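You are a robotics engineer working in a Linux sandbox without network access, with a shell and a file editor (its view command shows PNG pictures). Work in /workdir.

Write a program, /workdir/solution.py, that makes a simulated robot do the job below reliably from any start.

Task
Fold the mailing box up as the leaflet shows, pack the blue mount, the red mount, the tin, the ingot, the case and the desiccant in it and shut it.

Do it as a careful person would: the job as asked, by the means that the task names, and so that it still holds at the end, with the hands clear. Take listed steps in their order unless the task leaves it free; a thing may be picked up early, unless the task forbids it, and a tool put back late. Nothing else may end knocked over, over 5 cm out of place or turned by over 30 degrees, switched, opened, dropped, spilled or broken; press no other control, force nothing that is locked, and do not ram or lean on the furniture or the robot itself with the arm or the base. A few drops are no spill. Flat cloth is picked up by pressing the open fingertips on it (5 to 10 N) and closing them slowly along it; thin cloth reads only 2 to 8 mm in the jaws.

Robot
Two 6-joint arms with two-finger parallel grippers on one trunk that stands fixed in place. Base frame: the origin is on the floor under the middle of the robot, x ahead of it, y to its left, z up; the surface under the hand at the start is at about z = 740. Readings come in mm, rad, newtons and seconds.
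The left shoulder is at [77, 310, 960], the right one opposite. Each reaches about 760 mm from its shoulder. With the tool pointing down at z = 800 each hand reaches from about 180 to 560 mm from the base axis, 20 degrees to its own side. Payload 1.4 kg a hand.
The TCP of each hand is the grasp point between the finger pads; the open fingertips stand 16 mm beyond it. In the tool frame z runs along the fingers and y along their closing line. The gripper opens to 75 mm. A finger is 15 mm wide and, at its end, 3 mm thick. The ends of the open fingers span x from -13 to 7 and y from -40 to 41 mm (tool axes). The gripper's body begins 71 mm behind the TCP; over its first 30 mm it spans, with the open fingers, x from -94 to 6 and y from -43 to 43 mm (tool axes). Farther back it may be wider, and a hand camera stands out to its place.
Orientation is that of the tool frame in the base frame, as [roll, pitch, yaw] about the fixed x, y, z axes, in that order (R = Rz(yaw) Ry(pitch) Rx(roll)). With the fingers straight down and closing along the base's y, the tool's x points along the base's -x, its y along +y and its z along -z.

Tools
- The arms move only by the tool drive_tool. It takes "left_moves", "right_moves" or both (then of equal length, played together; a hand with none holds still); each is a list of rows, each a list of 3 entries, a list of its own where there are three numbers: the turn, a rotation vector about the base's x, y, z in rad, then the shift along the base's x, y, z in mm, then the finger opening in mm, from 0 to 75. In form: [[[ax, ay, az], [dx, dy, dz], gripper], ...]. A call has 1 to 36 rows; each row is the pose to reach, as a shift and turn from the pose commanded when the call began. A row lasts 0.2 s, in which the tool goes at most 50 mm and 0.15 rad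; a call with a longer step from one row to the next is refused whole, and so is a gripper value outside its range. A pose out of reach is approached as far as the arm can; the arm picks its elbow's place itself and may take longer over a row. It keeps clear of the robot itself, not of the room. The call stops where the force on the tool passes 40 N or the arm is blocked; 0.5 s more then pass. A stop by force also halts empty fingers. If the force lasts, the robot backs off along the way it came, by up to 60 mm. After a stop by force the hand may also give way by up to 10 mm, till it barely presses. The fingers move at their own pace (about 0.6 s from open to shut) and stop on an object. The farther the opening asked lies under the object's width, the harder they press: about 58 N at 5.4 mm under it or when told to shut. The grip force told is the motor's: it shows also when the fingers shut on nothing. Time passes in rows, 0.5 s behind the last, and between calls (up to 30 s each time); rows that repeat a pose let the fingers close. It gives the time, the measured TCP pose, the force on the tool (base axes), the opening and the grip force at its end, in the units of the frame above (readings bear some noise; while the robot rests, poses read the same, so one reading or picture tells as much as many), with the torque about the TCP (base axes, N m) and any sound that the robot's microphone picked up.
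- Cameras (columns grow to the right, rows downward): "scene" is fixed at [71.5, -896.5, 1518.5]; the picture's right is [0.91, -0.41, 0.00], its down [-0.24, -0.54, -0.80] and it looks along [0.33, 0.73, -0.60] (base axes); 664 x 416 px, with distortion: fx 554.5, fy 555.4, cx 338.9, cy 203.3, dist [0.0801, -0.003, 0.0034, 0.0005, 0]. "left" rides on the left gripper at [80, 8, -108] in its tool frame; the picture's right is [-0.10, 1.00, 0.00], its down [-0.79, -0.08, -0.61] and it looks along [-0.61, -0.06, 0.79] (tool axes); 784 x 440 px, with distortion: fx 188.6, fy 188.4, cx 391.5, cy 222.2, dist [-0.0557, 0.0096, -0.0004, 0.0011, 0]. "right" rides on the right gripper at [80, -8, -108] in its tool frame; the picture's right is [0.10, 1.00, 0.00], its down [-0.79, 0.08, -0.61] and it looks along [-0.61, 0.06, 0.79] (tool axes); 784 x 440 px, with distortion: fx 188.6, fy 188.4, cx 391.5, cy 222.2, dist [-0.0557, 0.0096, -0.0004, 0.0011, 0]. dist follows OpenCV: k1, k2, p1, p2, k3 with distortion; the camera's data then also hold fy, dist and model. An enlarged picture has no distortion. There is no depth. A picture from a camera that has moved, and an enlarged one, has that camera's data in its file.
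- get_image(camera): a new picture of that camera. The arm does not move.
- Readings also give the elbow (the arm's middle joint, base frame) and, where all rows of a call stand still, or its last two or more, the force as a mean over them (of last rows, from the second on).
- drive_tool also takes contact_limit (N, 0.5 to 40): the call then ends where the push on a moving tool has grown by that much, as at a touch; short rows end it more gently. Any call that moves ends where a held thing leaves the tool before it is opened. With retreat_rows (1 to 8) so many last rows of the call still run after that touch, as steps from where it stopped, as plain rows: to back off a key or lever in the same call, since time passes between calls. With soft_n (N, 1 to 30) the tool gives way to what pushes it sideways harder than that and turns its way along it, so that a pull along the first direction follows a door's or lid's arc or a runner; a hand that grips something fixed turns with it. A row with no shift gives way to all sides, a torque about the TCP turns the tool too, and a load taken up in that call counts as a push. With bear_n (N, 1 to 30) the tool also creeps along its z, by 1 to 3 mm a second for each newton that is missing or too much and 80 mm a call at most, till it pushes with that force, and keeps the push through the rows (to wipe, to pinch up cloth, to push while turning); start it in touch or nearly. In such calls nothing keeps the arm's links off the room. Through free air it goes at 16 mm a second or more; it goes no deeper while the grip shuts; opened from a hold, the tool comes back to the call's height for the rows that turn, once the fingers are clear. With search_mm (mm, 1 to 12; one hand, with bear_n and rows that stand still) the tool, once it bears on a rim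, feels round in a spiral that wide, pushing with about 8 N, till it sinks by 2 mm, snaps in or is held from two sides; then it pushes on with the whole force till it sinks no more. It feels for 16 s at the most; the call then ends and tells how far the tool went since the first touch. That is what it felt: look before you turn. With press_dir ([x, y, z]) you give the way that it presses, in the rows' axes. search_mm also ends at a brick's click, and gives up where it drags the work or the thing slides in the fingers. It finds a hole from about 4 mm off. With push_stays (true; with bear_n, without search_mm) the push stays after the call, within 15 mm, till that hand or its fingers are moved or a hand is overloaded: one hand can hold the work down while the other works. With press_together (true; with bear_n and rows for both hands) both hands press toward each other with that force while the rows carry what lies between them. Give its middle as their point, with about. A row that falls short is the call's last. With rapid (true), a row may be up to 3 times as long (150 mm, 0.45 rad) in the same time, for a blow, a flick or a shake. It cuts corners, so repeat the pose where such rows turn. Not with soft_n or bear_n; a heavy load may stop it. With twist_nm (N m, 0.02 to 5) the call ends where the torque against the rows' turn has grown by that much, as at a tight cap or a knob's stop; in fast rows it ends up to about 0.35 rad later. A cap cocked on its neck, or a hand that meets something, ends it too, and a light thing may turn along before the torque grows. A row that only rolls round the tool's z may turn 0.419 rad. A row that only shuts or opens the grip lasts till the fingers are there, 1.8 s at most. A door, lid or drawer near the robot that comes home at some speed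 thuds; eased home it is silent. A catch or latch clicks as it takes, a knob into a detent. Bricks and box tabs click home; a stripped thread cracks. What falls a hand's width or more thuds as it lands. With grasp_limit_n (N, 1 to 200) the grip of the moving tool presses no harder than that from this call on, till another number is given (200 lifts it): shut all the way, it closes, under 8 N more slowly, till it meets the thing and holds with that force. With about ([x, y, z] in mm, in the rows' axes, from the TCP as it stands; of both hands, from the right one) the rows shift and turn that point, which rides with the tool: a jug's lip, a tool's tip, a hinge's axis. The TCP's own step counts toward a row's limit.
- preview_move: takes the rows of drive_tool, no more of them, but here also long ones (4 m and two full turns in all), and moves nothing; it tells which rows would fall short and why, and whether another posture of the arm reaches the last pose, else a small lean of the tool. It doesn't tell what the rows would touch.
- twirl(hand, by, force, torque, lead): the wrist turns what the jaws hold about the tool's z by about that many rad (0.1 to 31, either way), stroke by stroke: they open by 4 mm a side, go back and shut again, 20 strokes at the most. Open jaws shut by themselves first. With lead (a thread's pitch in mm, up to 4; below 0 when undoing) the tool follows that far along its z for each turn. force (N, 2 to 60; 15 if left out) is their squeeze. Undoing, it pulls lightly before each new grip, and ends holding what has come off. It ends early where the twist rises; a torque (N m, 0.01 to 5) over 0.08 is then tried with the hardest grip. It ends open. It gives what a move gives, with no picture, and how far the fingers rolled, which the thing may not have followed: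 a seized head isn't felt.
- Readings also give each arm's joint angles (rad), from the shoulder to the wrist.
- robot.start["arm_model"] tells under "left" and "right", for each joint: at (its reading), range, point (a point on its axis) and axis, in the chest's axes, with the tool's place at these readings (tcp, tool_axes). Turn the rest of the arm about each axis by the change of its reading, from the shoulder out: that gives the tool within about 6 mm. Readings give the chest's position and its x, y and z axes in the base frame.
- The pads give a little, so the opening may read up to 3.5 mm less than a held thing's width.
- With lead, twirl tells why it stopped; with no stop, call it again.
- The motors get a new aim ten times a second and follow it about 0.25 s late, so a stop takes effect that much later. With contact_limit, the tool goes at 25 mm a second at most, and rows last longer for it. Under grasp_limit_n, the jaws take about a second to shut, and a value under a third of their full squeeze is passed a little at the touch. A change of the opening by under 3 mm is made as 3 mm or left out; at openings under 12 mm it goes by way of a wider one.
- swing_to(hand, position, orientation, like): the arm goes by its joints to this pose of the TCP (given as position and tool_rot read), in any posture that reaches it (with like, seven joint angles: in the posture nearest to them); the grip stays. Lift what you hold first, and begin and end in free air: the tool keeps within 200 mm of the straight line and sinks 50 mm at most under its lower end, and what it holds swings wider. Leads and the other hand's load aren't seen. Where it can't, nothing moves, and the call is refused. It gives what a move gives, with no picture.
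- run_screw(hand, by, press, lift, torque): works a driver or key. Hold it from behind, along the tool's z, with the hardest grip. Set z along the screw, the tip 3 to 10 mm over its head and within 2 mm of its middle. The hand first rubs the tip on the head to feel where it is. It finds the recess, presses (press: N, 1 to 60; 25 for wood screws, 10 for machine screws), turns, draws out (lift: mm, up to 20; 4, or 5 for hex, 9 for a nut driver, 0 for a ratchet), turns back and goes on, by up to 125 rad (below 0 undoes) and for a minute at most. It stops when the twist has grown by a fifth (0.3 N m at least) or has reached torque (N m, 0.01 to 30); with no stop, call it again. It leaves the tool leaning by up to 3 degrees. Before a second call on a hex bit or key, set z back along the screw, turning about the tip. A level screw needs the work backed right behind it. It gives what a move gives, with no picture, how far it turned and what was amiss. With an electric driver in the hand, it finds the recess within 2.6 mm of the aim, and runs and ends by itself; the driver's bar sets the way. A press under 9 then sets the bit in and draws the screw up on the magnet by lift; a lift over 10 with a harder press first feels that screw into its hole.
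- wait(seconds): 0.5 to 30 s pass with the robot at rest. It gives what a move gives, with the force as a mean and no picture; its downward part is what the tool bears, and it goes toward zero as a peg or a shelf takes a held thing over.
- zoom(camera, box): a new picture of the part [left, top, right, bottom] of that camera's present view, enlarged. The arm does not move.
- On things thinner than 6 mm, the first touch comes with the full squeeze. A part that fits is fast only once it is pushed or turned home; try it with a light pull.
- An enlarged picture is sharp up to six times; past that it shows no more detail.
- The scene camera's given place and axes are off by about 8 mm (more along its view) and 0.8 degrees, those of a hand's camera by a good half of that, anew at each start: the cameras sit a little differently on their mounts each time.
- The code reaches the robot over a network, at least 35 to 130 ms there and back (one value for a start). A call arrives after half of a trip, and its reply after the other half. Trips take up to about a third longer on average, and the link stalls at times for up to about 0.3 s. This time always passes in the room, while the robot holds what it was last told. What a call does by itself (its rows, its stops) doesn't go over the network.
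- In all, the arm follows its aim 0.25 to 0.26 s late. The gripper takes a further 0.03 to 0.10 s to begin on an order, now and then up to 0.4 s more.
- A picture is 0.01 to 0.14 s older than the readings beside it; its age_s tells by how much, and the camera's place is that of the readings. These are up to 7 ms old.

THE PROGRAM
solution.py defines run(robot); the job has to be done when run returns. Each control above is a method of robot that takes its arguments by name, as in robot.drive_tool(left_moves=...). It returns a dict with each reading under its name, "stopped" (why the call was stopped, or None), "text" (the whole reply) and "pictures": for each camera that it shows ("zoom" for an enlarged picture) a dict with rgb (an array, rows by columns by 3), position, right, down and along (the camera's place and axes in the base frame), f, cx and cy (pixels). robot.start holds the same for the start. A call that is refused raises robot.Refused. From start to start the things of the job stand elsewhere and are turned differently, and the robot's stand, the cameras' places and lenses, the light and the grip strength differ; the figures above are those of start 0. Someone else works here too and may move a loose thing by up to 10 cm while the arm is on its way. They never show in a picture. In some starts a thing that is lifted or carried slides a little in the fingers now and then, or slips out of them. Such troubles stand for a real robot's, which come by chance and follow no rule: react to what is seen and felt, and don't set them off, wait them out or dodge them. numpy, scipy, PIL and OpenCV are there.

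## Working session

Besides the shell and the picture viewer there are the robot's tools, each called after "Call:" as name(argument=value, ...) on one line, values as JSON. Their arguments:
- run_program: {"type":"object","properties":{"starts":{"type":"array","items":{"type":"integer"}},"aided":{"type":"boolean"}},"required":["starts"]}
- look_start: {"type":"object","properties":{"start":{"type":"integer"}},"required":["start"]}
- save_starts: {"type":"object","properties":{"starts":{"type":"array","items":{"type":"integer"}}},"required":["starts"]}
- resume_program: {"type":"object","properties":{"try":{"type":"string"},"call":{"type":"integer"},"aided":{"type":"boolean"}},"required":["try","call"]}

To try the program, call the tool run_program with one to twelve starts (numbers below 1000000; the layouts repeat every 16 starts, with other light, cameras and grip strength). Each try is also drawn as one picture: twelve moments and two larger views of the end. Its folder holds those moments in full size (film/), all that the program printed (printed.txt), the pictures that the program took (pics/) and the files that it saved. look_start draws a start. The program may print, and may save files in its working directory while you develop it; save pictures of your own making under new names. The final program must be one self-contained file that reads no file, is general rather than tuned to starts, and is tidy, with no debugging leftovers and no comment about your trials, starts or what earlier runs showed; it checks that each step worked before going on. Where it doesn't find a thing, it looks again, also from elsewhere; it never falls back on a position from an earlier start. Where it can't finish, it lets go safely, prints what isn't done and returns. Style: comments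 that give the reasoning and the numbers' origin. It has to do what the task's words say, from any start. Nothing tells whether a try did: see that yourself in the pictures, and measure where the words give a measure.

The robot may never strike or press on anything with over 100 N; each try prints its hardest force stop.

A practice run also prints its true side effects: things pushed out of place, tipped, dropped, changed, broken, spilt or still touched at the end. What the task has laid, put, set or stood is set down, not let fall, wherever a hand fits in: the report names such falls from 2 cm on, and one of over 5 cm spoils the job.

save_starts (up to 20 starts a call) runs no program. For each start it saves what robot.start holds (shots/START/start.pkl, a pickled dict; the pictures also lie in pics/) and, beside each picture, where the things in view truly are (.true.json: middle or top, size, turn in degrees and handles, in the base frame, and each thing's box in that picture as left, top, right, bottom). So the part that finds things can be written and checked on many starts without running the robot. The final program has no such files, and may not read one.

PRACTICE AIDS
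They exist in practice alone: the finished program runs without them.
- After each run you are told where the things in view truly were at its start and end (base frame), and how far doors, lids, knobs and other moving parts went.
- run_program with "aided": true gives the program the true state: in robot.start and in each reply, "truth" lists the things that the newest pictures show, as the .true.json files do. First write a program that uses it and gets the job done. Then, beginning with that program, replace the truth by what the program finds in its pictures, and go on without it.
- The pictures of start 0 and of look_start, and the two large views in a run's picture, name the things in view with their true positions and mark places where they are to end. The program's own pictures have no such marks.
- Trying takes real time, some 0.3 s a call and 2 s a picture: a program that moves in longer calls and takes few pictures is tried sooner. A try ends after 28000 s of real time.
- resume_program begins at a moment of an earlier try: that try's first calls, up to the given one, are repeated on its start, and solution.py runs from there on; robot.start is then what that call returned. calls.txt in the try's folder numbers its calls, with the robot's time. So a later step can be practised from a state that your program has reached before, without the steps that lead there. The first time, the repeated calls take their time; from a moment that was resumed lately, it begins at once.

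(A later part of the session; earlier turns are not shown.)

Call:
run_program(starts=[7,14,1])

```text
start 7: the program ran to its end; ended at 157 s after 139 calls; force stops 0; side effects: none; picture: runs/060_start7/film.png
truly, at the start (base frame, mm): mailing box middle [468.0, 92.0, 741.0], turned -3.0 degrees; blue mount middle [373.0, -186.0, 749.0], turned -61.0 degrees; mailing box inside top [468.0, 94.0, 743.0], turned -3.0 degrees; red mount middle [502.0, -272.0, 749.0], turned -158.0 degrees; tin middle [481.0, -377.0, 750.0], turned 49.0 degrees; ingot middle [696.0, -197.0, 748.0], turned -62.0 degrees; case middle [607.0, -236.0, 749.0], turned 175.0 degrees; desiccant middle [401.0, -302.0, 751.0], turned 25.0 degrees; mailing box left front ear middle [342.0, -14.0, 741.0], turned to -0.0 degrees (shut 90.0, open 0.0); mailing box left side middle [348.0, 99.0, 741.0], turned to 0.0 degrees (shut 90.0, open 0.0); mailing box left back ear middle [354.0, 209.0, 741.0], turned to 0.0 degrees (shut 90.0, open 0.0); mailing box front wall middle [463.0, -18.0, 741.0], turned to -0.0 degrees (shut 90.0, open 0.0); mailing box wall top middle [461.0, -45.0, 741.0], turned to -0.0 degrees (shut 90.0, open 0.0); mailing box inner wall middle [460.0, -72.0, 741.0], turned to 0.0 degrees (shut 90.0, open 0.0); mailing box back wall middle [474.0, 203.0, 741.0], turned to -0.0 degrees (shut 90.0, open 0.0); mailing box left lid wing middle [369.0, 317.0, 741.0], turned to 0.0 degrees (shut 90.0, open 0.0)
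truly, at the end (base frame, mm): mailing box middle [468.0, 92.0, 741.0], turned -3.0 degrees; blue mount middle [373.0, -186.0, 749.0], turned -61.0 degrees; mailing box inside top [468.0, 94.0, 743.0], turned -3.0 degrees; red mount middle [502.0, -272.0, 749.0], turned -158.0 degrees; tin middle [481.0, -377.0, 750.0], turned 49.0 degrees; ingot middle [696.0, -197.0, 748.0], turned -62.0 degrees; case middle [607.0, -236.0, 749.0], turned 175.0 degrees; desiccant middle [401.0, -302.0, 751.0], turned 25.0 degrees; mailing box lid flap middle [485.0, 409.0, 741.0], turned to 0.0 degrees (shut 90.0, open 0.0); mailing box left lid wing middle [369.0, 317.0, 741.0], turned to 0.0 degrees (shut 90.0, open 0.0); mailing box lid middle [479.0, 308.0, 741.0], turned to 0.0 degrees (shut 90.0, open 0.0); mailing box left back ear middle [354.0, 209.0, 741.0], turned to 0.0 degrees (shut 90.0, open 0.0)
truly, parts that move: mailing box left front ear turns from 90 (shut) to 0 (open) degrees: -0 at the start, -0 to -0 on the way, -0 at the end; mailing box left side turns from 90 (shut) to 0 (open) degrees: 0 at the start, 0 to 0 on the way, 0 at the end; mailing box left back ear turns from 90 (shut) to 0 (open) degrees: 0 at the start, 0 to 0 on the way, 0 at the end; mailing box front wall turns from 90 (shut) to 0 (open) degrees: -0 at the start, -0 to -0 on the way, -0 at the end; mailing box wall top turns from 90 (shut) to 0 (open) degrees: -0 at the start, -0 to -0 on the way, -0 at the end; mailing box inner wall turns from 90 (shut) to 0 (open) degrees: 0 at the start, 0 to 0 on the way, 0 at the end; mailing box back wall turns from 90 (shut) to 0 (open) degrees: -0 at the start, -0 to -0 on the way, -0 at the end; mailing box left lid wing turns from 90 (shut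) to 0 (open) degrees: 0 at the start, 0 to 0 on the way, 0 at the end

start 14: the program ran to its end; ended at 153 s after 139 calls; force stops 0; side effects: none; picture: runs/060_start14/film.png
truly, at the start (base frame, mm): mailing box middle [496.0, 235.0, 741.0], turned -31.0 degrees; blue mount middle [510.0, -25.0, 749.0], turned -134.0 degrees; mailing box inside top [496.0, 236.0, 743.0], turned -31.0 degrees; red mount middle [560.0, -333.0, 749.0], turned 117.0 degrees; tin middle [453.0, -270.0, 750.0], turned -53.0 degrees; ingot middle [656.0, -184.0, 748.0], turned 14.0 degrees; case middle [621.0, -110.0, 749.0], turned 127.0 degrees; desiccant middle [366.0, -188.0, 751.0], turned 14.0 degrees; mailing box left front ear middle [335.0, 199.0, 741.0], turned to -0.0 degrees (shut 90.0, open 0.0); mailing box inner wall middle [412.0, 93.0, 741.0], turned to 0.0 degrees (shut 90.0, open 0.0); mailing box wall top middle [425.0, 116.0, 741.0], turned to -0.0 degrees (shut 90.0, open 0.0); mailing box front wall middle [439.0, 139.0, 741.0], turned to -0.0 degrees (shut 90.0, open 0.0); mailing box left side middle [392.0, 296.0, 741.0], turned to 0.0 degrees (shut 90.0, open 0.0); mailing box right front ear middle [542.0, 77.0, 741.0], turned to -0.0 degrees (shut 90.0, open 0.0); mailing box right side middle [600.0, 173.0, 741.0], turned to 0.0 degrees (shut 90.0, open 0.0); mailing box left back ear middle [448.0, 391.0, 741.0], turned to 0.0 degrees (shut 90.0, open 0.0)
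truly, at the end (base frame, mm): mailing box middle [496.0, 235.0, 741.0], turned -31.0 degrees; blue mount middle [510.0, -25.0, 749.0], turned -134.0 degrees; tin middle [453.0, -270.0, 750.0], turned -53.0 degrees; ingot middle [656.0, -184.0, 748.0], turned 14.0 degrees; case middle [621.0, -110.0, 749.0], turned 127.0 degrees; desiccant middle [366.0, -188.0, 751.0], turned 14.0 degrees; mailing box left back ear middle [448.0, 391.0, 741.0], turned to 0.0 degrees (shut 90.0, open 0.0); mailing box left lid wing middle [512.0, 480.0, 741.0], turned to 0.0 degrees (shut 90.0, open 0.0); mailing box left side middle [392.0, 296.0, 741.0], turned to 0.0 degrees (shut 90.0, open 0.0); mailing box back wall middle [552.0, 330.0, 741.0], turned to -0.0 degrees (shut 90.0, open 0.0); mailing box lid middle [606.0, 421.0, 741.0], turned to 0.0 degrees (shut 90.0, open 0.0); mailing box left front ear middle [335.0, 199.0, 741.0], turned to -0.0 degrees (shut 90.0, open 0.0); mailing box lid flap middle [657.0, 508.0, 741.0], turned to 0.0 degrees (shut 90.0, open 0.0)
truly, parts that move: mailing box left front ear turns from 90 (shut) to 0 (open) degrees: -0 at the start, -0 to -0 on the way, -0 at the end; mailing box inner wall turns from 90 (shut) to 0 (open) degrees: 0 at the start, 0 to 0 on the way, 0 at the end; mailing box wall top turns from 90 (shut) to 0 (open) degrees: -0 at the start, -0 to -0 on the way, -0 at the end; mailing box front wall turns from 90 (shut) to 0 (open) degrees: -0 at the start, -0 to -0 on the way, -0 at the end; mailing box left side turns from 90 (shut) to 0 (open) degrees: 0 at the start, 0 to 0 on the way, 0 at the end; mailing box right front ear turns from 90 (shut) to 0 (open) degrees: -0 at the start, -0 to -0 on the way, -0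 at the end; mailing box right side turns from 90 (shut) to 0 (open) degrees: 0 at the start, 0 to 0 on the way, 0 at the end; mailing box left back ear turns from 90 (shut) to 0 (open) degrees: 0 at the start, 0 to 0 on the way, 0 at the end

start 1: the program ran to its end; ended at 163 s after 139 calls; force stops 0; side effects: none; picture: runs/060_start1/film.png
truly, at the start (base frame, mm): mailing box middle [362.0, 145.0, 741.0], turned 48.0 degrees; blue mount middle [217.0, -164.0, 749.0], turned -102.0 degrees; mailing box inside top [361.0, 147.0, 743.0], turned 48.0 degrees; red mount middle [294.0, -301.0, 749.0], turned 141.0 degrees; tin middle [303.0, -103.0, 750.0], turned -49.0 degrees; ingot middle [486.0, -218.0, 748.0], turned 88.0 degrees; case middle [384.0, -219.0, 749.0], turned -167.0 degrees; desiccant middle [413.0, -160.0, 751.0], turned -86.0 degrees; mailing box left side middle [282.0, 55.0, 741.0], turned to 0.0 degrees (shut 90.0, open 0.0); mailing box left back ear middle [200.0, 128.0, 741.0], turned to 0.0 degrees (shut 90.0, open 0.0); mailing box left front ear middle [366.0, -19.0, 741.0], turned to -0.0 degrees (shut 90.0, open 0.0); mailing box back wall middle [279.0, 219.0, 741.0], turned to -0.0 degrees (shut 90.0, open 0.0); mailing box front wall middle [445.0, 72.0, 741.0], turned to -0.0 degrees (shut 90.0, open 0.0); mailing box wall top middle [465.0, 54.0, 741.0], turned to -0.0 degrees (shut 90.0, open 0.0); mailing box inner wall middle [485.0, 36.0, 741.0], turned to -0.0 degrees (shut 90.0, open 0.0); mailing box left lid wing middle [124.0, 208.0, 741.0], turned to 0.0 degrees (shut 90.0, open 0.0)
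truly, at the end (base frame, mm): mailing box middle [362.0, 145.0, 741.0], turned 48.0 degrees; blue mount middle [217.0, -164.0, 749.0], turned -102.0 degrees; mailing box inside top [361.0, 147.0, 743.0], turned 48.0 degrees; red mount middle [294.0, -301.0, 749.0], turned 141.0 degrees; tin middle [303.0, -103.0, 750.0], turned -49.0 degrees; ingot middle [486.0, -218.0, 748.0], turned 88.0 degrees; case middle [384.0, -219.0, 749.0], turned -167.0 degrees; desiccant middle [413.0, -160.0, 751.0], turned -86.0 degrees; mailing box right lid wing middle [271.0, 374.0, 741.0], turned to 0.0 degrees (shut 90.0, open 0.0); mailing box lid flap middle [125.0, 356.0, 741.0], turned to 0.0 degrees (shut 90.0, open 0.0); mailing box right back ear middle [359.0, 309.0, 741.0], turned to 0.0 degrees (shut 90.0, open 0.0); mailing box lid middle [200.0, 289.0, 741.0], turned to -0.0 degrees (shut 90.0, open 0.0); mailing box back wall middle [279.0, 219.0, 741.0], turned to -0.0 degrees (shut 90.0, open 0.0); mailing box right side middle [442.0, 236.0, 741.0], turned to 0.0 degrees (shut 90.0, open 0.0); mailing box left lid wing middle [124.0, 208.0, 741.0], turned to 0.0 degrees (shut 90.0, open 0.0)
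truly, parts that move: mailing box left side turns from 90 (shut) to 0 (open) degrees: 0 at the start, 0 to 0 on the way, 0 at the end; mailing box left back ear turns from 90 (shut) to 0 (open) degrees: 0 at the start, 0 to 0 on the way, 0 at the end; mailing box left front ear turns from 90 (shut) to 0 (open) degrees: -0 at the start, -0 to -0 on the way, -0 at the end; mailing box back wall turns from 90 (shut) to 0 (open) degrees: -0 at the start, -0 to -0 on the way, -0 at the end; mailing box front wall turns from 90 (shut) to 0 (open) degrees: -0 at the start, -0 to -0 on the way, -0 at the end; mailing box wall top turns from 90 (shut) to 0 (open) degrees: -0 at the start, -0 to -0 on the way, -0 at the end; mailing box inner wall turns from 90 (shut) to 0 (open) degrees: -0 at the start, -0 to -0 on the way, -0 at the end; mailing box left lid wing turns from 90 (shut) to 0 (open) degrees: 0 at the start, 0 to 0 on the way, 0 at the end
```

```bash
cd /workdir && cat dev/prim.py && cat dev/steps.py && cat dev/flat.py dev/cam.py && cat tmp/views.py
```

```text
from rig import *
from box import *
from c7 import true,KP,jac,ori
from cam import proj
rad=np.radians
def app(M,P): return np.asarray(P,float)@M[:3,:3].T+M[:3,3]
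TIP=np.array([-1,0,16.])
def put(R,p,pt=TIP): return T(R,p)@T(p=-np.asarray(pt,float))
class G(Rig):
    def __init__(s,robot,frm=None):
        super().__init__(robot,frm)
        if not frm:
            s.st['sc']={k:v for k,v in robot.start['pictures']['scene'].items() if k!='rgb'};s.st['ang']={};s.setB()
    @property
    def B(s): return s.st['B']
    def setB(s):
        t=s.truth['mailing box'];s.st['B']=T(rod([0,0,1],rad(t['yaw'])),[*t['centre'][:2],740])@T(p=[0,-86.6*(1-np.sqrt(1-min(1,max(0,t['centre'][2]-741.5)/86.6)**2)),0]);s.keep()
    def real(s,h): return true(s,h,s.at(h),s.q(h))
    def aim(s,h,Gw,F=None,pt=TIP,q=None):
        k=s.kin[h];M=Gw;q=s.q(h) if q is None else q
        for _ in range(3):
            q,e=k.ik(M,q);M=M@inv(true(s,h,M,q))@Gw
        if e>1: s.say('UNREACH',h,app(inv(s.B)@Gw,TIP),round(e),np.degrees(q))
        if F is not None: M=k.fk(q+jac(k,q,pt).T@F/KP)@inv(k.fk(q))@M
        return M
    def mv(s,h,P,F=None,pt=TIP,o=None,**kw):
        """P: pose(s) in the box frame, F in the box frame"""
        P=P if isinstance(P,list) else [P]
        Fs=F if isinstance(F,list) and np.ndim(F)==2 else [F]*len(P)
        W=[s.aim(h,s.B@p,None if f is None else s.B[:3,:3]@np.asarray(f,float),pt) for p,f in zip(P,Fs)]
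        return s.go(**{h:W,'g'+h[0]:o},**kw)
    def inbox(s,h): return inv(s.B)@s.real(h)
    def rep(s,h,pt=TIP,*a): s.say('    tip',h,app(s.inbox(h),pt),'o',s.r[h+'_opening'],'grip',s.r[h+'_grip_force'],*a)
    def wait(s,t): return s.call('wait',seconds=t)
    def look(s,p=(0,0,20),w=90,tag=''):
        c=proj(s.st['sc'],app(s.B,p));c=np.clip(c,[w,w*.62],[663-w,415-w*.62]);s.zoom('scene',[c[0]-w,c[1]-w*.62,c[0]+w,c[1]+w*.62])
        old=dict(s.st['ang']);now={n:s.now[t]['now'] for n,t in TRUE.items() if t in s.now};s.st['ang'].update(now);s.keep()
        b=s.truth['mailing box'];s.say('   ',tag,{k:v for k,v in now.items() if abs(v-old.get(k,0))>1},[int(c) for c in b['centre']],b['yaw'])
def edge(name):
    _,p,e,_=PAN[name];e=np.array([*e,0.]);return np.array([*p,0.]),e,np.abs(np.cross(e,Z))
def leanR(name,phi,flip,sl=0): return (frame(name,{name:90+phi})@pinch(name,0,0,sl,flip))[:3,:3]
def fork(g,h,name,flip,along,top,P=24,sq=10,lean=4,L=48.5,gap=5,th=0,hold=10):
    """one cycle; th: the angle the panel has now"""
    p,e,t=edge(name);R0=leanR(name,-lean,flip);sg=np.sign(R0[:,1]@e)
    inner=lambda o:TIP+[0,-sg*o/2,0]
    piv=p+t*along+e*(L*np.cos(rad(th))+gap-75)+[0,0,3];o=75
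    g.mv(h,put(R0,piv+[0,0,25+L*np.sin(rad(th))],inner(o)),o=o)
    g.mv(h,put(R0,piv,inner(o)),F=[0,0,-2],pt=inner(o),mm=12)
    g.mv(h,put(R0,piv,inner(o)),F=[0,0,-P],pt=inner(o),mm=10,rad=.03);g.rep(h,inner(o),app(g.inbox(h),inner(-o)))
    w=99
    for k in range(5):
        w0=w;r=g.go(**{h:g.cmd[h],'g'+h[0]:0},hold=8 if k==0 else 0,grasp_limit_n=sq);w=r[h+'_opening'];g.rep(h,inner(w),app(g.inbox(h),inner(-w)))
        if w0-w<1: break
    piv=piv+e*(75-w)/2
    r=g.mv(h,[put(leanR(name,f,flip),piv,inner(w)) for f in np.linspace(-lean,top,5)[1:]],F=[0,0,-P],pt=inner(w),hold=hold,rad=.08);w=r[h+'_opening'];g.rep(h,inner(w),app(g.inbox(h),inner(-w)))
    g.look(p+e*24,60,f'{top}')
    g.mv(h,put(leanR(name,top,flip),piv,inner(w)),F=[0,0,-3],pt=inner(w),o=75,hold=2,grasp_limit_n=200)
    g.mv(h,put(leanR(name,top/2,flip),piv+[0,0,50],inner(w)));g.look(p+e*24,60,'released');g.setB()
def vpinch(g,h,name,flip,along,th,L=48.5,sl=0):
    p,e,t=edge(name);R=leanR(name,0,flip,sl);c=L*np.cos(rad(th));o=c+16;at=lambda u,z:put(R,p+t*along+e*u+[0,0,z])
    g.mv(h,at(c/2,L*np.sin(rad(th))+20),o=o)
    g.mv(h,at(c/2,3),F=[0,0,-2],mm=12);g.rep(h)
    s0=L*np.sin(rad(th))-1.5
    ws=[c,c*.75,c*.5,c*.3];ths=[np.arctan2(s0,w) for w in ws]
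    W=[at(L*np.cos(a)-w/2,L*np.sin(a)+1.5-s0-1) for a,w in zip(ths,ws)];zz=W[-1][2,3]
    last=at(8,L*np.sin(ths[-1])+1.5-s0+2)
    g.mv(h,W+[last,last,last],o=[o]+ws+[0,0],hold=3);g.rep(h);g.look(p,60,'pinched')
def Bof(x,y,yaw=0): return T(rod([0,0,1],rad(yaw)),[x,y,740])
def carry(g,h,P,B):
    """P: the pinch in the box frame"""
    B0=g.B;g.go(**{h:[g.aim(h,lerp(B0,B,t)@P) for t in (.25,.5,.75,1)]},mm=15,rad=.06);g.st['B']=B;g.keep()
def lean(g,h,name,flip,along,top,wait=6,before=None,after=None,sl=0,up=75):
    p,e,t=edge(name);r=app(g.inbox(h),TIP)[2]-1.5
    at=lambda a,r=r:frame(name,{name:a})@pinch(name,along,r,sl,flip)
    if before is not None: carry(g,h,at(90),before)
    g.mv(h,[at(a) for a in np.linspace(90,top,5)],F=[0,0,-2],rad=.08);g.wait(wait);g.rep(h);g.look(p,60,'leaned')
    rest=(top-13)/1.5
    g.mv(h,[at(a) for a in np.linspace(top,rest,5)[1:]],F=[0,0,-1],rad=.1)
    if after is not None: carry(g,h,at(rest),after)
    g.mv(h,at(rest),o=25,hold=1);g.mv(h,at(rest,up));g.look(p,60,'released');g.setB()
def hold(g,h,u,v,R,P=8,o=0,up=70,z=3):
    g.mv(h,put(R,[u,v,z+up]),o=o);g.mv(h,put(R,[u,v,z+12]));g.mv(h,put(R,[u,v,z]),F=[0,0,-2],mm=8);g.mv(h,put(R,[u,v,z]),F=[0,0,-P],mm=10);g.rep(h)
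    g.st['hold']=(h,u,v,R,z);g.keep()
def unhold(g,up=70):
    h,u,v,R,z=g.st['hold'];g.mv(h,put(R,[u,v,z]),F=[0,0,-1]);g.mv(h,put(R,[u,v,z+up]))
def ear(g,h,sd,m,top,a0=20,wait=5):
    n=f'{sd} {m} ear';su=1 if sd=='far' else -1;flip=1 if m=='front' else -1
    s=min(86,g.st['ang'][sd+' side']+5)
    at=lambda a,dz=0:T(p=[0,0,dz])@frame(n,{sd+' side':s,n:a})@pinch(n,su*5,42,su*90,flip)
    pre=T(p=(at(0)-at(a0))[:3,3]*.7)
    g.mv(h,pre@at(a0,70),o=36);g.mv(h,pre@at(a0),mm=20);g.rep(h)
    g.mv(h,at(a0),o=0,hold=3);g.rep(h);g.look(edge(n)[0]*[.8,1,0],60,'pinched')
    g.mv(h,[at(a) for a in np.linspace(a0,top,9)[1:]],rad=.14);g.wait(wait);g.look(edge(n)[0]*[.8,1,0],60,'turned')
    rest=(top-13)/1.5
    g.mv(h,[at(a) for a in np.linspace(top,rest,4)[1:]],rad=.14)
    g.mv(h,at(rest),o=20,hold=1);g.mv(h,at(rest,70));g.look(edge(n)[0]*[.8,1,0],60,'released');g.setB()
def tiltT(sv,a):
    R=rod([1,0,0],rad(-sv*a));p=np.array([0,sv*86.6,1.5]);return T(R,p-R@p)
def grab(g,h,n,along,out,slant,flip,o=30,a=None):
    a=min(90,g.st['ang'][n]+4) if a is None else a
    at=lambda d=0:frame(n,{n:a})@pinch(n,along,out+d,slant,flip)
    g.mv(h,at(60),o=o);g.mv(h,at(),mm=20);g.mv(h,at(),o=0,hold=3);g.rep(h);return at
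def tilt(g,h,at,sv,top,wait=4,back=0):
    g.mv(h,[tiltT(sv,a)@at() for a in np.linspace(0,top,7)],F=[0,0,-2],rad=.08);g.wait(wait);g.rep(h);g.look((0,sv*60,60),110,'tilted')
    g.mv(h,[tiltT(sv,a)@at() for a in np.linspace(top,back,5)[1:]],rad=.1)
from prim import *
def park(g,h):
    s=1 if h=='left' else -1
    M=g.real(h);up=M.copy();up[2,3]=max(M[2,3],900)
    g.go(**{h:[g.aim(h,up),T(ori(180),[330,s*330,950])]})
def relean(g,n,along,out,slant,flip,top,before=None,after=None,wait=6,h='left'):
    p=edge(n)[0];a0=min(90,g.st['ang'][n]+4);grab(g,h,n,along,out,slant,flip)
    at=lambda a,d=0:frame(n,{n:a})@pinch(n,along,out+d,slant,flip)
    if before is not None: carry(g,h,at(a0),before)
    g.mv(h,[at(a) for a in np.linspace(a0,top,5)],F=[0,0,-2],rad=.08);g.wait(wait);g.rep(h);g.look(p,60,'leaned')
    rest=(top-13)/1.5
    g.mv(h,[at(a) for a in np.linspace(top,rest,5)[1:]],F=[0,0,-1],rad=.1)
    if after is not None: carry(g,h,at(rest),after)
    g.mv(h,at(rest),o=25,hold=1);g.mv(h,at(rest,60));g.look(p,60,'released');g.setB()
def front_ears(g):
    for sd,u,R in (('near',60,ori(180,45,-85)),('far',-60,ori(155,45,-100))):
        hold(g,'right',u,-165,R);ear(g,'left',sd,'front',147);unhold(g)
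def front_tilt(g):
    h='left';at=grab(g,h,'near side',-35,22,32,1);carry(g,h,at(),Bof(400,170));tilt(g,h,at,-1,55);carry(g,h,at(),Bof(400,135))
    g.mv(h,at(),o=25,hold=1);g.mv(h,at(60));g.look((0,-60,20),110,'released');g.setB()
def prefold(g,h='right',flip=1,sl=-14):
    at=lambda w,f,d=0:frame('inner wall',{'front wall':w,'inner wall':f})@pinch('inner wall',0,18+d,sl,flip)
    L=lambda tag:g.look((0,-110,30),70,tag)
    if at(24,20)[0,0]>0: flip=-flip
    g.mv(h,at(24,20,70),o=32);g.mv(h,at(24,20),mm=20);g.mv(h,at(24,20),o=0,hold=3);g.rep(h)
    g.mv(h,[at(w,f) for w,f in ((12,40),(3,60),(0,85),(0,108))],F=[[0,0,-2],[0,0,-4],[0,0,-5],[0,0,-5]],rad=.1);g.wait(4);L('folded')
    g.mv(h,[at(25,70),at(50,52)],rad=.1);g.wait(3);L('raised')
    g.mv(h,at(26,60));g.mv(h,at(26,60),o=24,hold=1);g.mv(h,at(26,60,50));L('released')
def rollover(g,h='right'):
    L=lambda tag:g.look((0,-90,40),70,tag)
    S=rod([0,1,0],rad(-8));trail=lambda o:TIP+[0,-o/2,0]
    def P(v,z,l,o): return put(S@ori(180,l,-90),[0,v,z],trail(o))
    g.mv(h,T(p=[0,-70,40])@g.inbox(h),o=42);g.mv(h,[P(-215,70,48,42),P(-205,12,48,42)])
    W=((-160,15,48,42,1,0),(-120,27,48,42,1.5,0),(-93,36,45,42,1.5,-1),(-91,36,25,42,0,-2))
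    g.mv(h,[P(*w[:4]) for w in W],F=[[0,*w[4:]] for w in W],mm=8,rad=.05);L('over')
def front_roll(g,h='right'):
    L=lambda tag:g.look((0,-90,50),70,tag)
    S=rod([0,1,0],rad(-8));lead=lambda o:TIP+[0,o/2,0]
    def P(v,z,l,o): return put(S@ori(180,l,-90),[0,v,z],lead(o))
    g.mv(h,[P(-215,90,30,4),P(-205,25,30,4)],o=4)
    W=((-160,28,30,4,1,0),(-135,50,25,20,2,0),(-105,68,15,36,3,0),(-92,73,8,36,3,0))
    g.mv(h,[P(*w[:4]) for w in W],F=[[0,*w[4:]] for w in W],o=[w[3] for w in W],pt=lead(36),mm=10,rad=.05);g.rep(h,lead(36));L('up')
    for ph,F,r in ((15,6,26),(30,7,27),(50,7,28),(70,7,30),(90,7,33)):
        c,s=np.cos(rad(ph)),np.sin(rad(ph));o=36
        g.mv(h,P(-86.6+r*s-4*c,49.6+r*c+1.5*s,5,o),F=[0,F*c,-F*s],pt=lead(o),mm=6,hold=2);g.rep(h,lead(o));L((ph,F))
    for v,z,o,fv,fz in ((-55,50,38,-2.5,-7),(-54,45,38,-2,-11),(-55,38,35,-1,-14),(-58,28,31,0,-14),(-62,18,27,0,-10)):
        g.mv(h,P(v,z,0,o),F=[0,fv,fz],pt=lead(o),o=[o],mm=6,rad=.05,hold=2);g.rep(h,lead(o),app(g.inbox(h),lead(-o)));L((v,z,o))
        if app(g.inbox(h),lead(o))[2]<15: break
    g.mv(h,put(S@ori(180),[0,-83,6]),o=[8],F=[0,0,-6],mm=3,hold=3);g.rep(h);L('shut')
    g.go(gr=25,hold=3);g.mv(h,put(S@ori(180),[0,-83,80]))
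    unhold(g,120);R=ori(270,8,-130)
    g.mv(h,put(R,[0,-83,80]),o=50);g.mv(h,put(R,[0,-82,60]))
    for F in (3,10,20): g.mv(h,put(R,[0,-82,52]),F=[0,0,-F],mm=8,hold=2)
    g.mv(h,put(R,[0,-82,52]),F=[0,0,-2]);g.mv(h,put(R,[0,-82,90]));L('off')
FW=put(rod([0,1,0],rad(-8))@ori(180),[0,-83.3,22])
def grip_front(g,h='right'):
    g.mv(h,T(p=[0,0,60])@FW,o=35);g.mv(h,FW,mm=20);g.mv(h,FW,o=0,hold=3);g.mv(h,FW,F=[0,0,-5]);g.rep(h)
def free_front(g,h='right'):
    g.mv(h,FW);g.mv(h,FW,o=35,hold=2);g.mv(h,T(p=[0,0,60])@FW)
def stopper(g,h='right'):
    R=ori(270,45,-95);g.mv(h,put(R,[0,-125,70]),o=70);g.mv(h,put(R,[0,-115,18]));g.mv(h,put(R,[0,-94.5,18]),mm=8);g.rep(h)
def unstop(g,h='right'):
    R=ori(270,45,-95);g.mv(h,[put(R,[0,-120,25]),put(ori(230,20,-90),[-20,-300,140])])
def back_tilt(g,h='left'):
    g.mv(h,put(ori(150),[50,50,130]));at=grab(g,h,'far side',45,24,-24,-1);tilt(g,h,at,1,84,back=47)
    g.mv(h,tiltT(1,47)@at(),o=25,hold=1);g.mv(h,tiltT(1,47)@at(60));g.look((0,100,60),130,'released');g.setB()
def raise_flat(g,n,flip,along,L,h='left',sl=0):
    for k in range(4):
        th=g.st['ang'].get(n,0)
        if th>=22: break
        fork(g,h,n,flip,along,30,L=L,th=max(th,0))
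    vpinch(g,h,n,flip,along,g.st['ang'][n],L,sl)
def Lof(x,y,yaw=0): return Bof(x,y,yaw)@T(p=[0,-215,0])
def lidlean(g,h,name,flip,along,top,wait=6,before=None,after=None,sl=0,back=27):
    p,e,t=edge(name);r=app(g.inbox(h),TIP)[2]-1.5
    at=lambda a,r=r,b=0:frame(name,{name:a,'back wall':b})@pinch(name,along,r,sl,flip)
    if before is not None: carry(g,h,at(90),before)
    g.mv(h,[at(a) for a in np.linspace(90,top,5)],F=[0,0,-2],rad=.08);g.wait(wait);g.rep(h);g.look(p,60,'leaned')
    rest=(top-13)/1.5
    g.mv(h,[at(a) for a in np.linspace(top,rest,5)[1:]],F=[0,0,-1],rad=.1)
    if after is not None: carry(g,h,at(rest),after)
    g.mv(h,[at(rest,b=b) for b in np.linspace(0,back,4)],rad=.08)
    g.mv(h,at(rest,b=back),o=25,hold=1);g.mv(h,at(rest,70,back));g.look(p,130,'released');g.setB()
SIZE={'blue mount':(40,40,18),'red mount':(40,40,18),'tin':(48,48,20),'ingot':(50,28,17),'case':(56,36,19),'desiccant':(38,38,22)}
def hand_at(h,p,az):
    """tool with x toward az (world), leaning toward its base as far as the reach asks"""
    b=np.array([60,300 if h=='left' else -300]);d=b-p[:2];l=np.clip((np.linalg.norm(d)-440)/5.5,0,45)
    return T(ori(az,l,np.degrees(np.arctan2(d[1],d[0]))),p)
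def pack1(g,n,u,v,h='right'):
    t=g.truth[n];c=np.array(t['centre'],float);c[2]=740+20;L,W,Hh=SIZE[n]
    b=np.degrees(np.arctan2(-300-c[1],60-c[0]))%360
    az=b if L==W else b+(t['yaw']-b+90)%180-90
    M=hand_at(h,c,az);M=M@T(p=[0,0,0]);up=T(p=[0,0,100])
    g.go(**{h:g.aim(h,up@M)},gr=min(75,W+24));g.go(**{h:g.aim(h,M)},mm=20);g.go(gr=0,hold=4,grasp_limit_n=25);g.rep(h)
    g.go(**{h:g.aim(h,up@M)},mm=25)
    d=app(g.B,[u,v,23]);yaw=np.degrees(np.arctan2(g.B[1,0],g.B[0,0]))
    want=yaw+(270 if abs(az-b)>45 else 180)
    N=T(rod([0,0,1],rad((np.degrees(np.arctan2(-300-d[1],60-d[0]))-b))),d)@T(M[:3,:3]) if L!=W else hand_at(h,d,np.degrees(np.arctan2(-300-d[1],60-d[0])))
    g.go(**{h:g.aim(h,up@N)});g.go(**{h:g.aim(h,N)},mm=15);g.go(gr=W+10,hold=3);g.go(**{h:g.aim(h,up@N)},mm=25);g.look((0,0,20),130,n)
def lidang(A): return {'back wall':min(A,90),'lid':max(0,A-90)}
def lidpush(A,o=60,back=14,bw=90,dn=0):
    a={'back wall':min(A,bw),'lid':max(0,A-bw)};p=app(frame('lid',a),[0,297.6-back,dn])
    l=np.interp(A,[30,90,120,180],[35,20,15,0])
    return put(rod([0,1,0],rad(-15))@ori(180,l,90),p,TIP+[0,o/2,0])
def lidpress(A,o=0,back=40):
    return put(rod([0,1,0],rad(-15))@ori(180,30,90),app(frame('lid',lidang(A)),[0,297.6-back,0]),TIP+[0,o/2,0])
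def flapat(al,ga,r=26,o=26,lean=62,bw=88):
    F=frame('flap',{'back wall':bw,'lid':180-al-bw,'flap':ga});pt=TIP+[0,o/2+3,0]
    return put(ori(180,lean,-90),app(F,[0,297.6+r,0]),pt),F[:3,2],pt
def servo(g,n=1,gain=1,mm=6,**W):
    for _ in range(n):
        C={}
        for h,P in W.items():
            M=g.aim(h,g.B@P);A=g.at(h);C[h]=lerp(A,M,gain)@inv(A)@g.cmd[h]
        g.go(**C,mm=mm,rad=.05)
def flapat(al,ga,r=26,o=56,lean=30,bw=87):
    F=frame('flap',{'back wall':bw,'lid':180-al-bw,'flap':ga});pt=TIP+[0,-o/2,0]
    return put(rod([0,1,0],rad(-8))@ori(180,lean,-90),app(F,[0,297.6+r,0]),pt),F[:3,2],pt
from cam import *
from kin import *
from scipy.ndimage import map_coordinates
from scipy.optimize import least_squares
half=[(0,-184),(36,-184),(37,-187),(69,-187),(70,-184),(90.5,-184),(93,-141),(93,-134.7),(97.5,-134.7),None,(99.5,-140),(134,-140),(143,-119),(143,-83.3),(145,-83.3),(145,83.3),(143,83.3),(143,119),(134,140),(99.5,140),None,(95,139),(106,146),(121,164),(133,184),(133,275),(92.7,290),(92.7,297.6),(87.5,297.6),(76,337),(0,337)]
def samples(step=4):
    P=[];N=[];I=[]
    for sg in (1,-1):
        for i,(a,b) in enumerate(zip(half,half[1:])):
            if a is None or b is None: continue
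            a=np.array(a,float);b=np.array(b,float);L=np.linalg.norm(b-a)
            if L<8: continue
            d=(b-a)/L
            for t in np.arange(3,L-2.9,step):
                p=a+d*t;P.append([sg*p[0],p[1],3]);N.append([sg*d[1],-d[0],0]);I.append(i)
    return np.array(P),np.array(N),np.array(I)
def camT(p): return T(Rot.from_matrix(np.array([p['right'],p['down'],p['along']]).T).as_matrix(),p['position'])
def setT(p,C):
    q=dict(p);q['right'],q['down'],q['along']=C[:3,:3].T;q['position']=C[:3,3];return q
def app(M,P): return P@M[:3,:3].T+M[:3,3]
def fit(p,B,rs=(25,14,8,4,3)):
    P,N,I=samples();W=app(B,P);Wn=app(B,P+N);C=camT(p)
    im=cv2.GaussianBlur(p['rgb'].astype(np.float32),(0,0),.7);bl=im[...,2];dark=cv2.dilate(cv2.morphologyEx((im.max(2)<55).astype(np.uint8),cv2.MORPH_OPEN,np.ones((5,5))),np.ones((7,7)))
    for r in rs:
        q=setT(p,C);a=proj(q,W);tg=proj(q,W+np.cross([0,0,1],Wn-W))-a;n=np.c_[tg[:,1],-tg[:,0]];n/=np.linalg.norm(n,axis=1)[:,None];n*=np.sign(((proj(q,Wn)-a)*n).sum(1))[:,None]
        c=(W-C[:3,3])@C[:3,:3];ok=(c[:,2]>20)&(np.hypot(c[:,0],c[:,1])<2.2*c[:,2])&(a>5).all(1)&(a<np.array(bl.shape[::-1])-5).all(1)
        s=np.arange(-r-1,r+1.01,.25);X=a[:,None]+s[None,:,None]*n[:,None]
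        v=map_coordinates(bl,[X[...,1],X[...,0]],order=1);d=map_coordinates(dark,[X[...,1],X[...,0]],order=0)
        gr=(v[:,:-8]-v[:,8:])*(d[:,4:-4]==0);k=gr.argmax(1);ok&=gr.max(1)>20
        tgt=a+s[4:-4][k][:,None]*n
        def upd(x): return C@T(rv(x[:3]/200),x[3:])
        f=lambda x:((proj(setT(p,upd(x)),W[ok])-tgt[ok])*n[ok]).sum(1)
        o=least_squares(lambda x:np.r_[f(x),x*.02],np.zeros(6),loss='cauchy',f_scale=max(.4,r/6));res=f(o.x);C=upd(o.x)
    mmpp=1/np.abs(((proj(q,Wn)-a)*n).sum(1))
    return C,res,ok,I,mmpp
import cv2,numpy as np,json
def load(f):
    j=json.load(open(f[:-3]+'json')); j['rgb']=cv2.imread(f)[:,:,::-1].copy()
    for k in ('position','right','down','along'): j[k]=np.array(j[k],float)
    return j
def proj(p,P):
    R=np.array([p['right'],p['down'],p['along']]); q=(np.asarray(P,float)-p['position'])@R.T
    x=q[...,0]/q[...,2];y=q[...,1]/q[...,2]
    if 'dist' in p:
        k1,k2,p1,p2,k3=p['dist'];r2=x*x+y*y;s=1+r2*(k1+r2*(k2+r2*k3))
        x,y=x*s+2*p1*x*y+p2*(r2+2*x*x),y*s+p1*(r2+2*y*y)+2*p2*x*y
    return np.stack([p['cx']+p['f']*x,p['cy']+p.get('fy',p['f'])*y],-1)
import sys;sys.path.insert(0,'/workdir/dev')
from main import *
import pickle,time
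import plan
S=pickle.load(open('/workdir/shots/7/start.pkl','rb'))
rng=np.random.default_rng(0);out={}
for h in ('left','right'):
    A=Arm(h,S);V=[];t0=time.time();n=0
    while len(V)<34:
        p=[rng.uniform(290,470),rng.uniform(20,420) if h=='left' else rng.uniform(-260,70),rng.uniform(65,170)+740]
        az=180+rng.uniform(-100,100);l=rng.uniform(0,58);la=rng.uniform(0,360)
        M=put(upright(az,l,la),p);q,e=A.solve(M);n+=1
        if e>.5 or A.margin(q)<7: continue
        P=apply(M,plan.hand(75));_,Q,_=A.chain(q)
        if P[:,2].min()<790 or P[:,0].max()>535 or (P[:,0]<215)[P[:,2]<935].any() or Q[3][0]>530 or (Q[3][0]<250 and Q[3][2]<980): continue
        W=apply(on_table(420,170),[[u,v,0] for u in np.linspace(-140,140,6) for v in np.linspace(-180,330,10)])
        c=apply(inv(A.eye(q)),W);x=c[:,:2]/c[:,2:]
        ok=(c[:,2]>20)&(abs(x[:,0])<2)&(abs(x[:,1])<1.15)&~((x[:,1]>.05)&(abs(x[:,0]-.15)<.8))
        if ok.mean()<.6: continue
        V.append((q,M))
    order=[0]
    while len(order)<len(V): order.append(min((i for i in range(len(V)) if i not in order),key=lambda i:abs(V[i][0]-V[order[-1]][0]).sum()))
    out[h]=[V[i][1] for i in order];print(h,n,time.time()-t0,np.degrees([v[0] for v in V]).std(0))
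pickle.dump(out,open('/workdir/tmp/views.pkl','wb'))
A=Arm('left',S);print(np.degrees(A.joints),np.degrees(A.solve(A.pose())[0]));print(np.degrees(A.solve(put(upright(240),[400,300,800]))[0]))
```

```bash
cd /workdir && ls runs/060_start7 runs/060_start7/pics | head -30; cat dev/mont.py; python3 dev/mont.py 060_start7 'pics/*left.png' 3 620 -9: ; cat shots/7/pics/000_scene.true.json | head -c 1500
```

```text
runs/060_start7:
calls.txt
film
film.png
pics
printed.txt
solution.py
views.pkl

runs/060_start7/pics:
000_left.json
000_left.png
000_right.json
000_right.png
000_scene.json
000_scene.png
004_left.json
004_left.png
006_left.json
006_left.png
008_left.json
008_left.png
010_left.json
010_left.png
013_left.json
013_left.png
015_left.json
015_left.png
017_left.json
017_left.png
import cv2,numpy as np,glob,sys
run,pat,cols,w=sys.argv[1],sys.argv[2],int(sys.argv[3]),int(sys.argv[4])
f=sorted(glob.glob(f'/workdir/runs/{run}*/{pat}'))
if len(sys.argv)>5: f=eval('f['+sys.argv[5]+']') if ':' in sys.argv[5] else [f[int(i)] for i in sys.argv[5].split(',')]
h=int(w*.62);ims=[]
for n in f:
    im=cv2.imread(n);s=min(w/im.shape[1],h/im.shape[0]);im=cv2.resize(im,None,fx=s,fy=s,interpolation=cv2.INTER_AREA if s<1 else cv2.INTER_CUBIC)
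    o=np.zeros((h,w,3),np.uint8);o[:im.shape[0],:im.shape[1]]=im[:h,:w];cv2.putText(o,n.split('/')[-1][:-4],(4,16),0,.55,(0,255,255),2);ims.append(o)
while len(ims)%cols: ims.append(ims[0]*0)
cv2.imwrite('/workdir/tmp/m0.png',np.vstack([np.hstack(ims[i:i+cols]) for i in range(0,len(ims),cols)]))
{"time_s": 0.0, "things": [{"name": "mailing box", "centre": [468.0, 92.0, 741.0], "size": [193.0, 173.0, 3.0], "yaw": -3.0, "tilt": 0, "foot_top_z": [740.0, 743.0], "box": [284, 198, 400, 276]}, {"name": "blue mount", "centre": [373.0, -186.0, 749.0], "size": [40.0, 40.0, 18.0], "yaw": -61.0, "tilt": 0, "foot_top_z": [740.0, 758.0], "box": [426, 177, 439, 190]}, {"name": "mailing box inside", "top": [468.0, 94.0, 743.0], "size": [166.0, 136.0], "yaw": -3.0}, {"name": "red mount", "centre": [502.0, -272.0, 749.0], "size": [40.0, 40.0, 18.0], "yaw": -158.0, "tilt": 0, "foot_top_z": [740.0, 758.0], "box": [396, 149, 409, 159]}, {"name": "tin", "centre": [481.0, -377.0, 750.0], "size": [48.0, 48.0, 20.0], "yaw": 49.0, "tilt": 0, "foot_top_z": [740.0, 760.0], "box": [419, 134, 425, 143]}, {"name": "ingot", "centre": [696.0, -197.0, 748.0], "size": [50.0, 28.0, 17.0], "yaw": -62.0, "tilt": 0, "foot_top_z": [740.0, 757.0], "box": [326, 139, 338, 152]}, {"name": "case", "centre": [607.0, -236.0, 749.0], "size": [56.0, 36.0, 19.0], "yaw": 175.0, "tilt": 0, "foot_top_z": [740.0, 759.0], "box": [353, 140, 377, 156]}, {"name": "desiccant", "centre": [401.0, -302.0, 751.0], "size": [38.0, 38.0, 22.0], "yaw": 25.0, "tilt": 0, "foot_top_z": [740.0, 762.0]}, {"name": "mailing box left front ear", "centre": [342.0, -14.0, 741.0], "handles": [[351.0, -37.0, 741.0]], "moves": "turns", "axis": [-1.0, 0.05, 0.0], "pivot": [343.0, 16.0, 741.0], "now": -0.0, "shut_open": [90.0, 0.0], "box": [400, 
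```

View /workdir/tmp/m0.png

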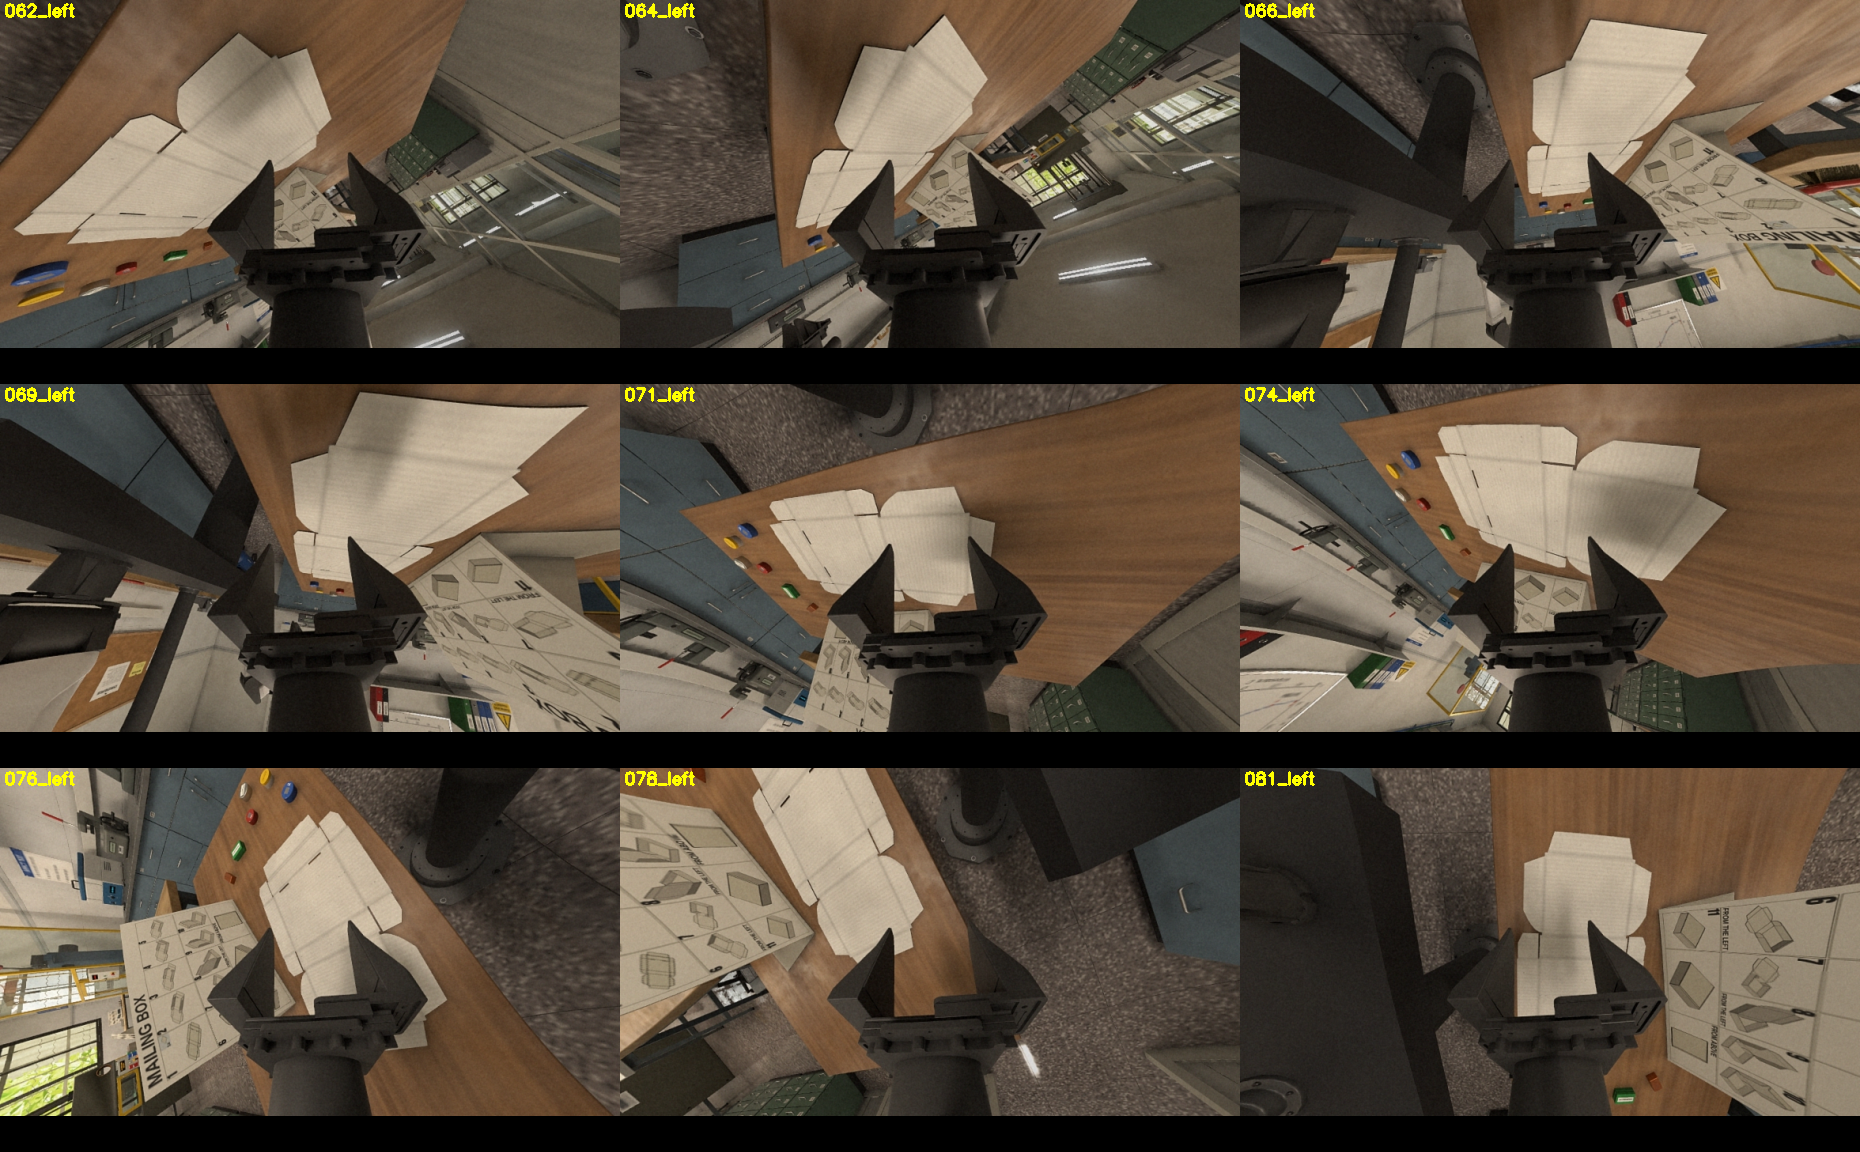

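```bash
cd /workdir && ls shots | tr '\n' ' '; python3 -c "
import cv2,numpy as np
ims=[cv2.resize(cv2.imread(f'shots/{k}/pics/000_left.png'),(470,264),interpolation=cv2.INTER_AREA) for k in range(16)]
cv2.imwrite('tmp/m0.png',np.vstack([np.hstack(ims[i:i+4]) for i in range(0,16,4)]))
"; ls runs/059_start7/pics | head -50; cat dev/rig.py | head -80
```

```text
0 1 10 11 12 13 14 15 2 3 4 5 6 7 8 9 539_zoom.json
539_zoom.png
542_zoom.json
542_zoom.png
545_zoom.json
545_zoom.png
548_zoom.json
548_zoom.png
551_zoom.json
551_zoom.png
555_zoom.json
555_zoom.png
558_zoom.json
558_zoom.png
560_zoom.json
560_zoom.png
563_zoom.json
563_zoom.png
565_zoom.json
565_zoom.png
568_zoom.json
568_zoom.png
570_zoom.json
570_zoom.png
572_zoom.json
572_zoom.png
575_zoom.json
575_zoom.png
579_zoom.json
579_zoom.png
581_zoom.json
581_zoom.png
import numpy as np, pickle, os, glob
from kin import *
np.set_printoptions(precision=1,suppress=True,linewidth=200)
H=('left','right')
def pose(r,h): return T(Rot.from_euler('xyz',r[h+'_tool_rot']).as_matrix(),r[h+'_position'])
def lerp(A,B,t): return T(rv(t*tov(B[:3,:3]@A[:3,:3].T))@A[:3,:3],A[:3,3]+t*(B[:3,3]-A[:3,3]))
def nrows(A,B,mm,rad): return max(1,int(np.ceil(max(np.linalg.norm(B[:3,3]-A[:3,3])/mm,np.linalg.norm(tov(B[:3,:3]@A[:3,:3].T))/rad))))
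class Short(Exception): pass
class Rig:
    strict=True
    def __init__(s,robot,frm=None):
        s.robot=robot;s.r=robot.start;s.n=0;s.log=open('log.txt','w');s.hist=[];s.st={};s.states={}
        if frm:
            d=pickle.load(open(glob.glob(f'/workdir/runs/{frm[0]}*/states.pkl')[0],'rb'))
            s.n=frm[1];s.cmd,s.grip,s.kin,s.r,s.st=pickle.loads(d[s.n]);s.states={k:v for k,v in d.items() if k<=s.n}
        else:
            s.cmd={h:pose(s.r,h) for h in H};s.grip={h:75. for h in H}
            s.kin={h:Kin(s.r['arm_model'][h]) for h in H}
        s.truth={t['name'].replace('mailing box ',''):t for t in robot.start.get('truth',[])}
    def say(s,*a): print(f'[{s.n}]',*a,file=s.log,flush=True)
    def call(s,name,**k):
        r=getattr(s.robot,name)(**k);s.n+=1
        if 'left_position' in r: s.r={a:b for a,b in r.items() if a!='pictures'}
        s.now={t['name'].replace('mailing box ',''):t for t in r.get('truth',[])};s.truth.update(s.now)
        s.hist.append((s.n,name,k,{a:b for a,b in r.items() if a!='pictures'},{h:s.cmd[h].copy() for h in H},s.r))
        s.keep()
        return r
    def keep(s): s.states[s.n]=pickle.dumps((s.cmd,s.grip,s.kin,s.r,s.st))
    def end(s):
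        s.keep();pickle.dump(s.states,open('states.pkl','wb'));pickle.dump(s.hist,open('hist.pkl','wb'))
    def at(s,h): return pose(s.r,h)
    def q(s,h): return np.array(s.r[h+'_joint angles'])[J]
    def go(s,left=None,right=None,gl=None,gr=None,mm=40,rad=.13,hold=0,**kw):
        """left/right: pose or list of way poses (played together)"""
        W={h:(w if isinstance(w,list) else [w]) for h,w in zip(H,(left,right)) if w is not None}
        O={h:[s.grip[h]] for h in H};ops={h:[] for h in H};co=dict(s.grip)
        for h,g in zip(H,(gl,gr)):
            if g is not None:
                O[h]=list(g) if np.ndim(g) else [g];W.setdefault(h,[s.cmd[h]])
                if not np.ndim(g): co[h]=g
        m=max(map(len,W.values()));rows={h:[] for h in W};cur={h:s.cmd[h] for h in W}
        for i in range(m):
            nx={h:W[h][min(i,len(W[h])-1)] for h in W};n=max(nrows(cur[h],nx[h],mm,rad) for h in W)
            for h in W: rows[h]+=[lerp(cur[h],nx[h],(j+1)/n) for j in range(n)]
            for h in W:
                no=O[h][min(i,len(O[h])-1)];ops[h]+=[co[h]+(no-co[h])*(j+1)/n for j in range(n)];co[h]=no
            cur=nx
        for h in W: rows[h]+=[cur[h]]*hold;ops[h]+=[co[h]]*hold;s.grip[h]=co[h]
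        N=len(next(iter(rows.values())))
        for i in range(0,N,36):
            k={h+'_moves':[[tov(P[:3,:3]@s.cmd[h][:3,:3].T).tolist(),(P[:3,3]-s.cmd[h][:3,3]).tolist(),float(np.clip(o,0,75))] for P,o in zip(rows[h][i:i+36],ops[h][i:i+36])] for h in W}
            for h in W: s.cmd[h]=rows[h][i:i+36][-1]
            r=s.call('drive_tool',**k,**kw)
            if r['stopped'] or 'bear_n' in kw or 'soft_n' in kw:
                for h in W: s.cmd[h]=s.at(h)
                s.keep()
            if 'hand out of reach' in r['text']:
                for h in W: s.cmd[h]=s.at(h)
                s.keep();s.say('SHORT',r['text'][r['text'].find('hand out of')-6:][:250])
                if s.strict: raise Short()
            extra=[l for l in r['text'].split('\n') if not any(l.startswith(p) for p in ('t:','left_','right_','chest','left joints','right joints'))]
            s.say('go',*[f"{h[0]} at{s.at(h)[:3,3]} err{s.at(h)[:3,3]-s.cmd[h][:3,3]} {np.degrees(tov(s.at(h)[:3,:3]@s.cmd[h][:3,:3].T))} F{r[h+'_contact_force']} o{r[h+'_opening']}" for h in W],r['stopped'] or '',*[e[:160].replace('hand out of reach, approached as far as the arm can','SHORT') for e in extra])
            if r['stopped']: break
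        return r
    def zoom(s,cam,box): return s.call('zoom',camera=cam,box=[int(b) for b in box])['pictures']['zoom']
    def pic(s,cam): return s.call('get_image',camera=cam)['pictures'][cam]
    def angles(s): return {n:t['now'] for n,t in s.now.items() if 'now' in t}
```

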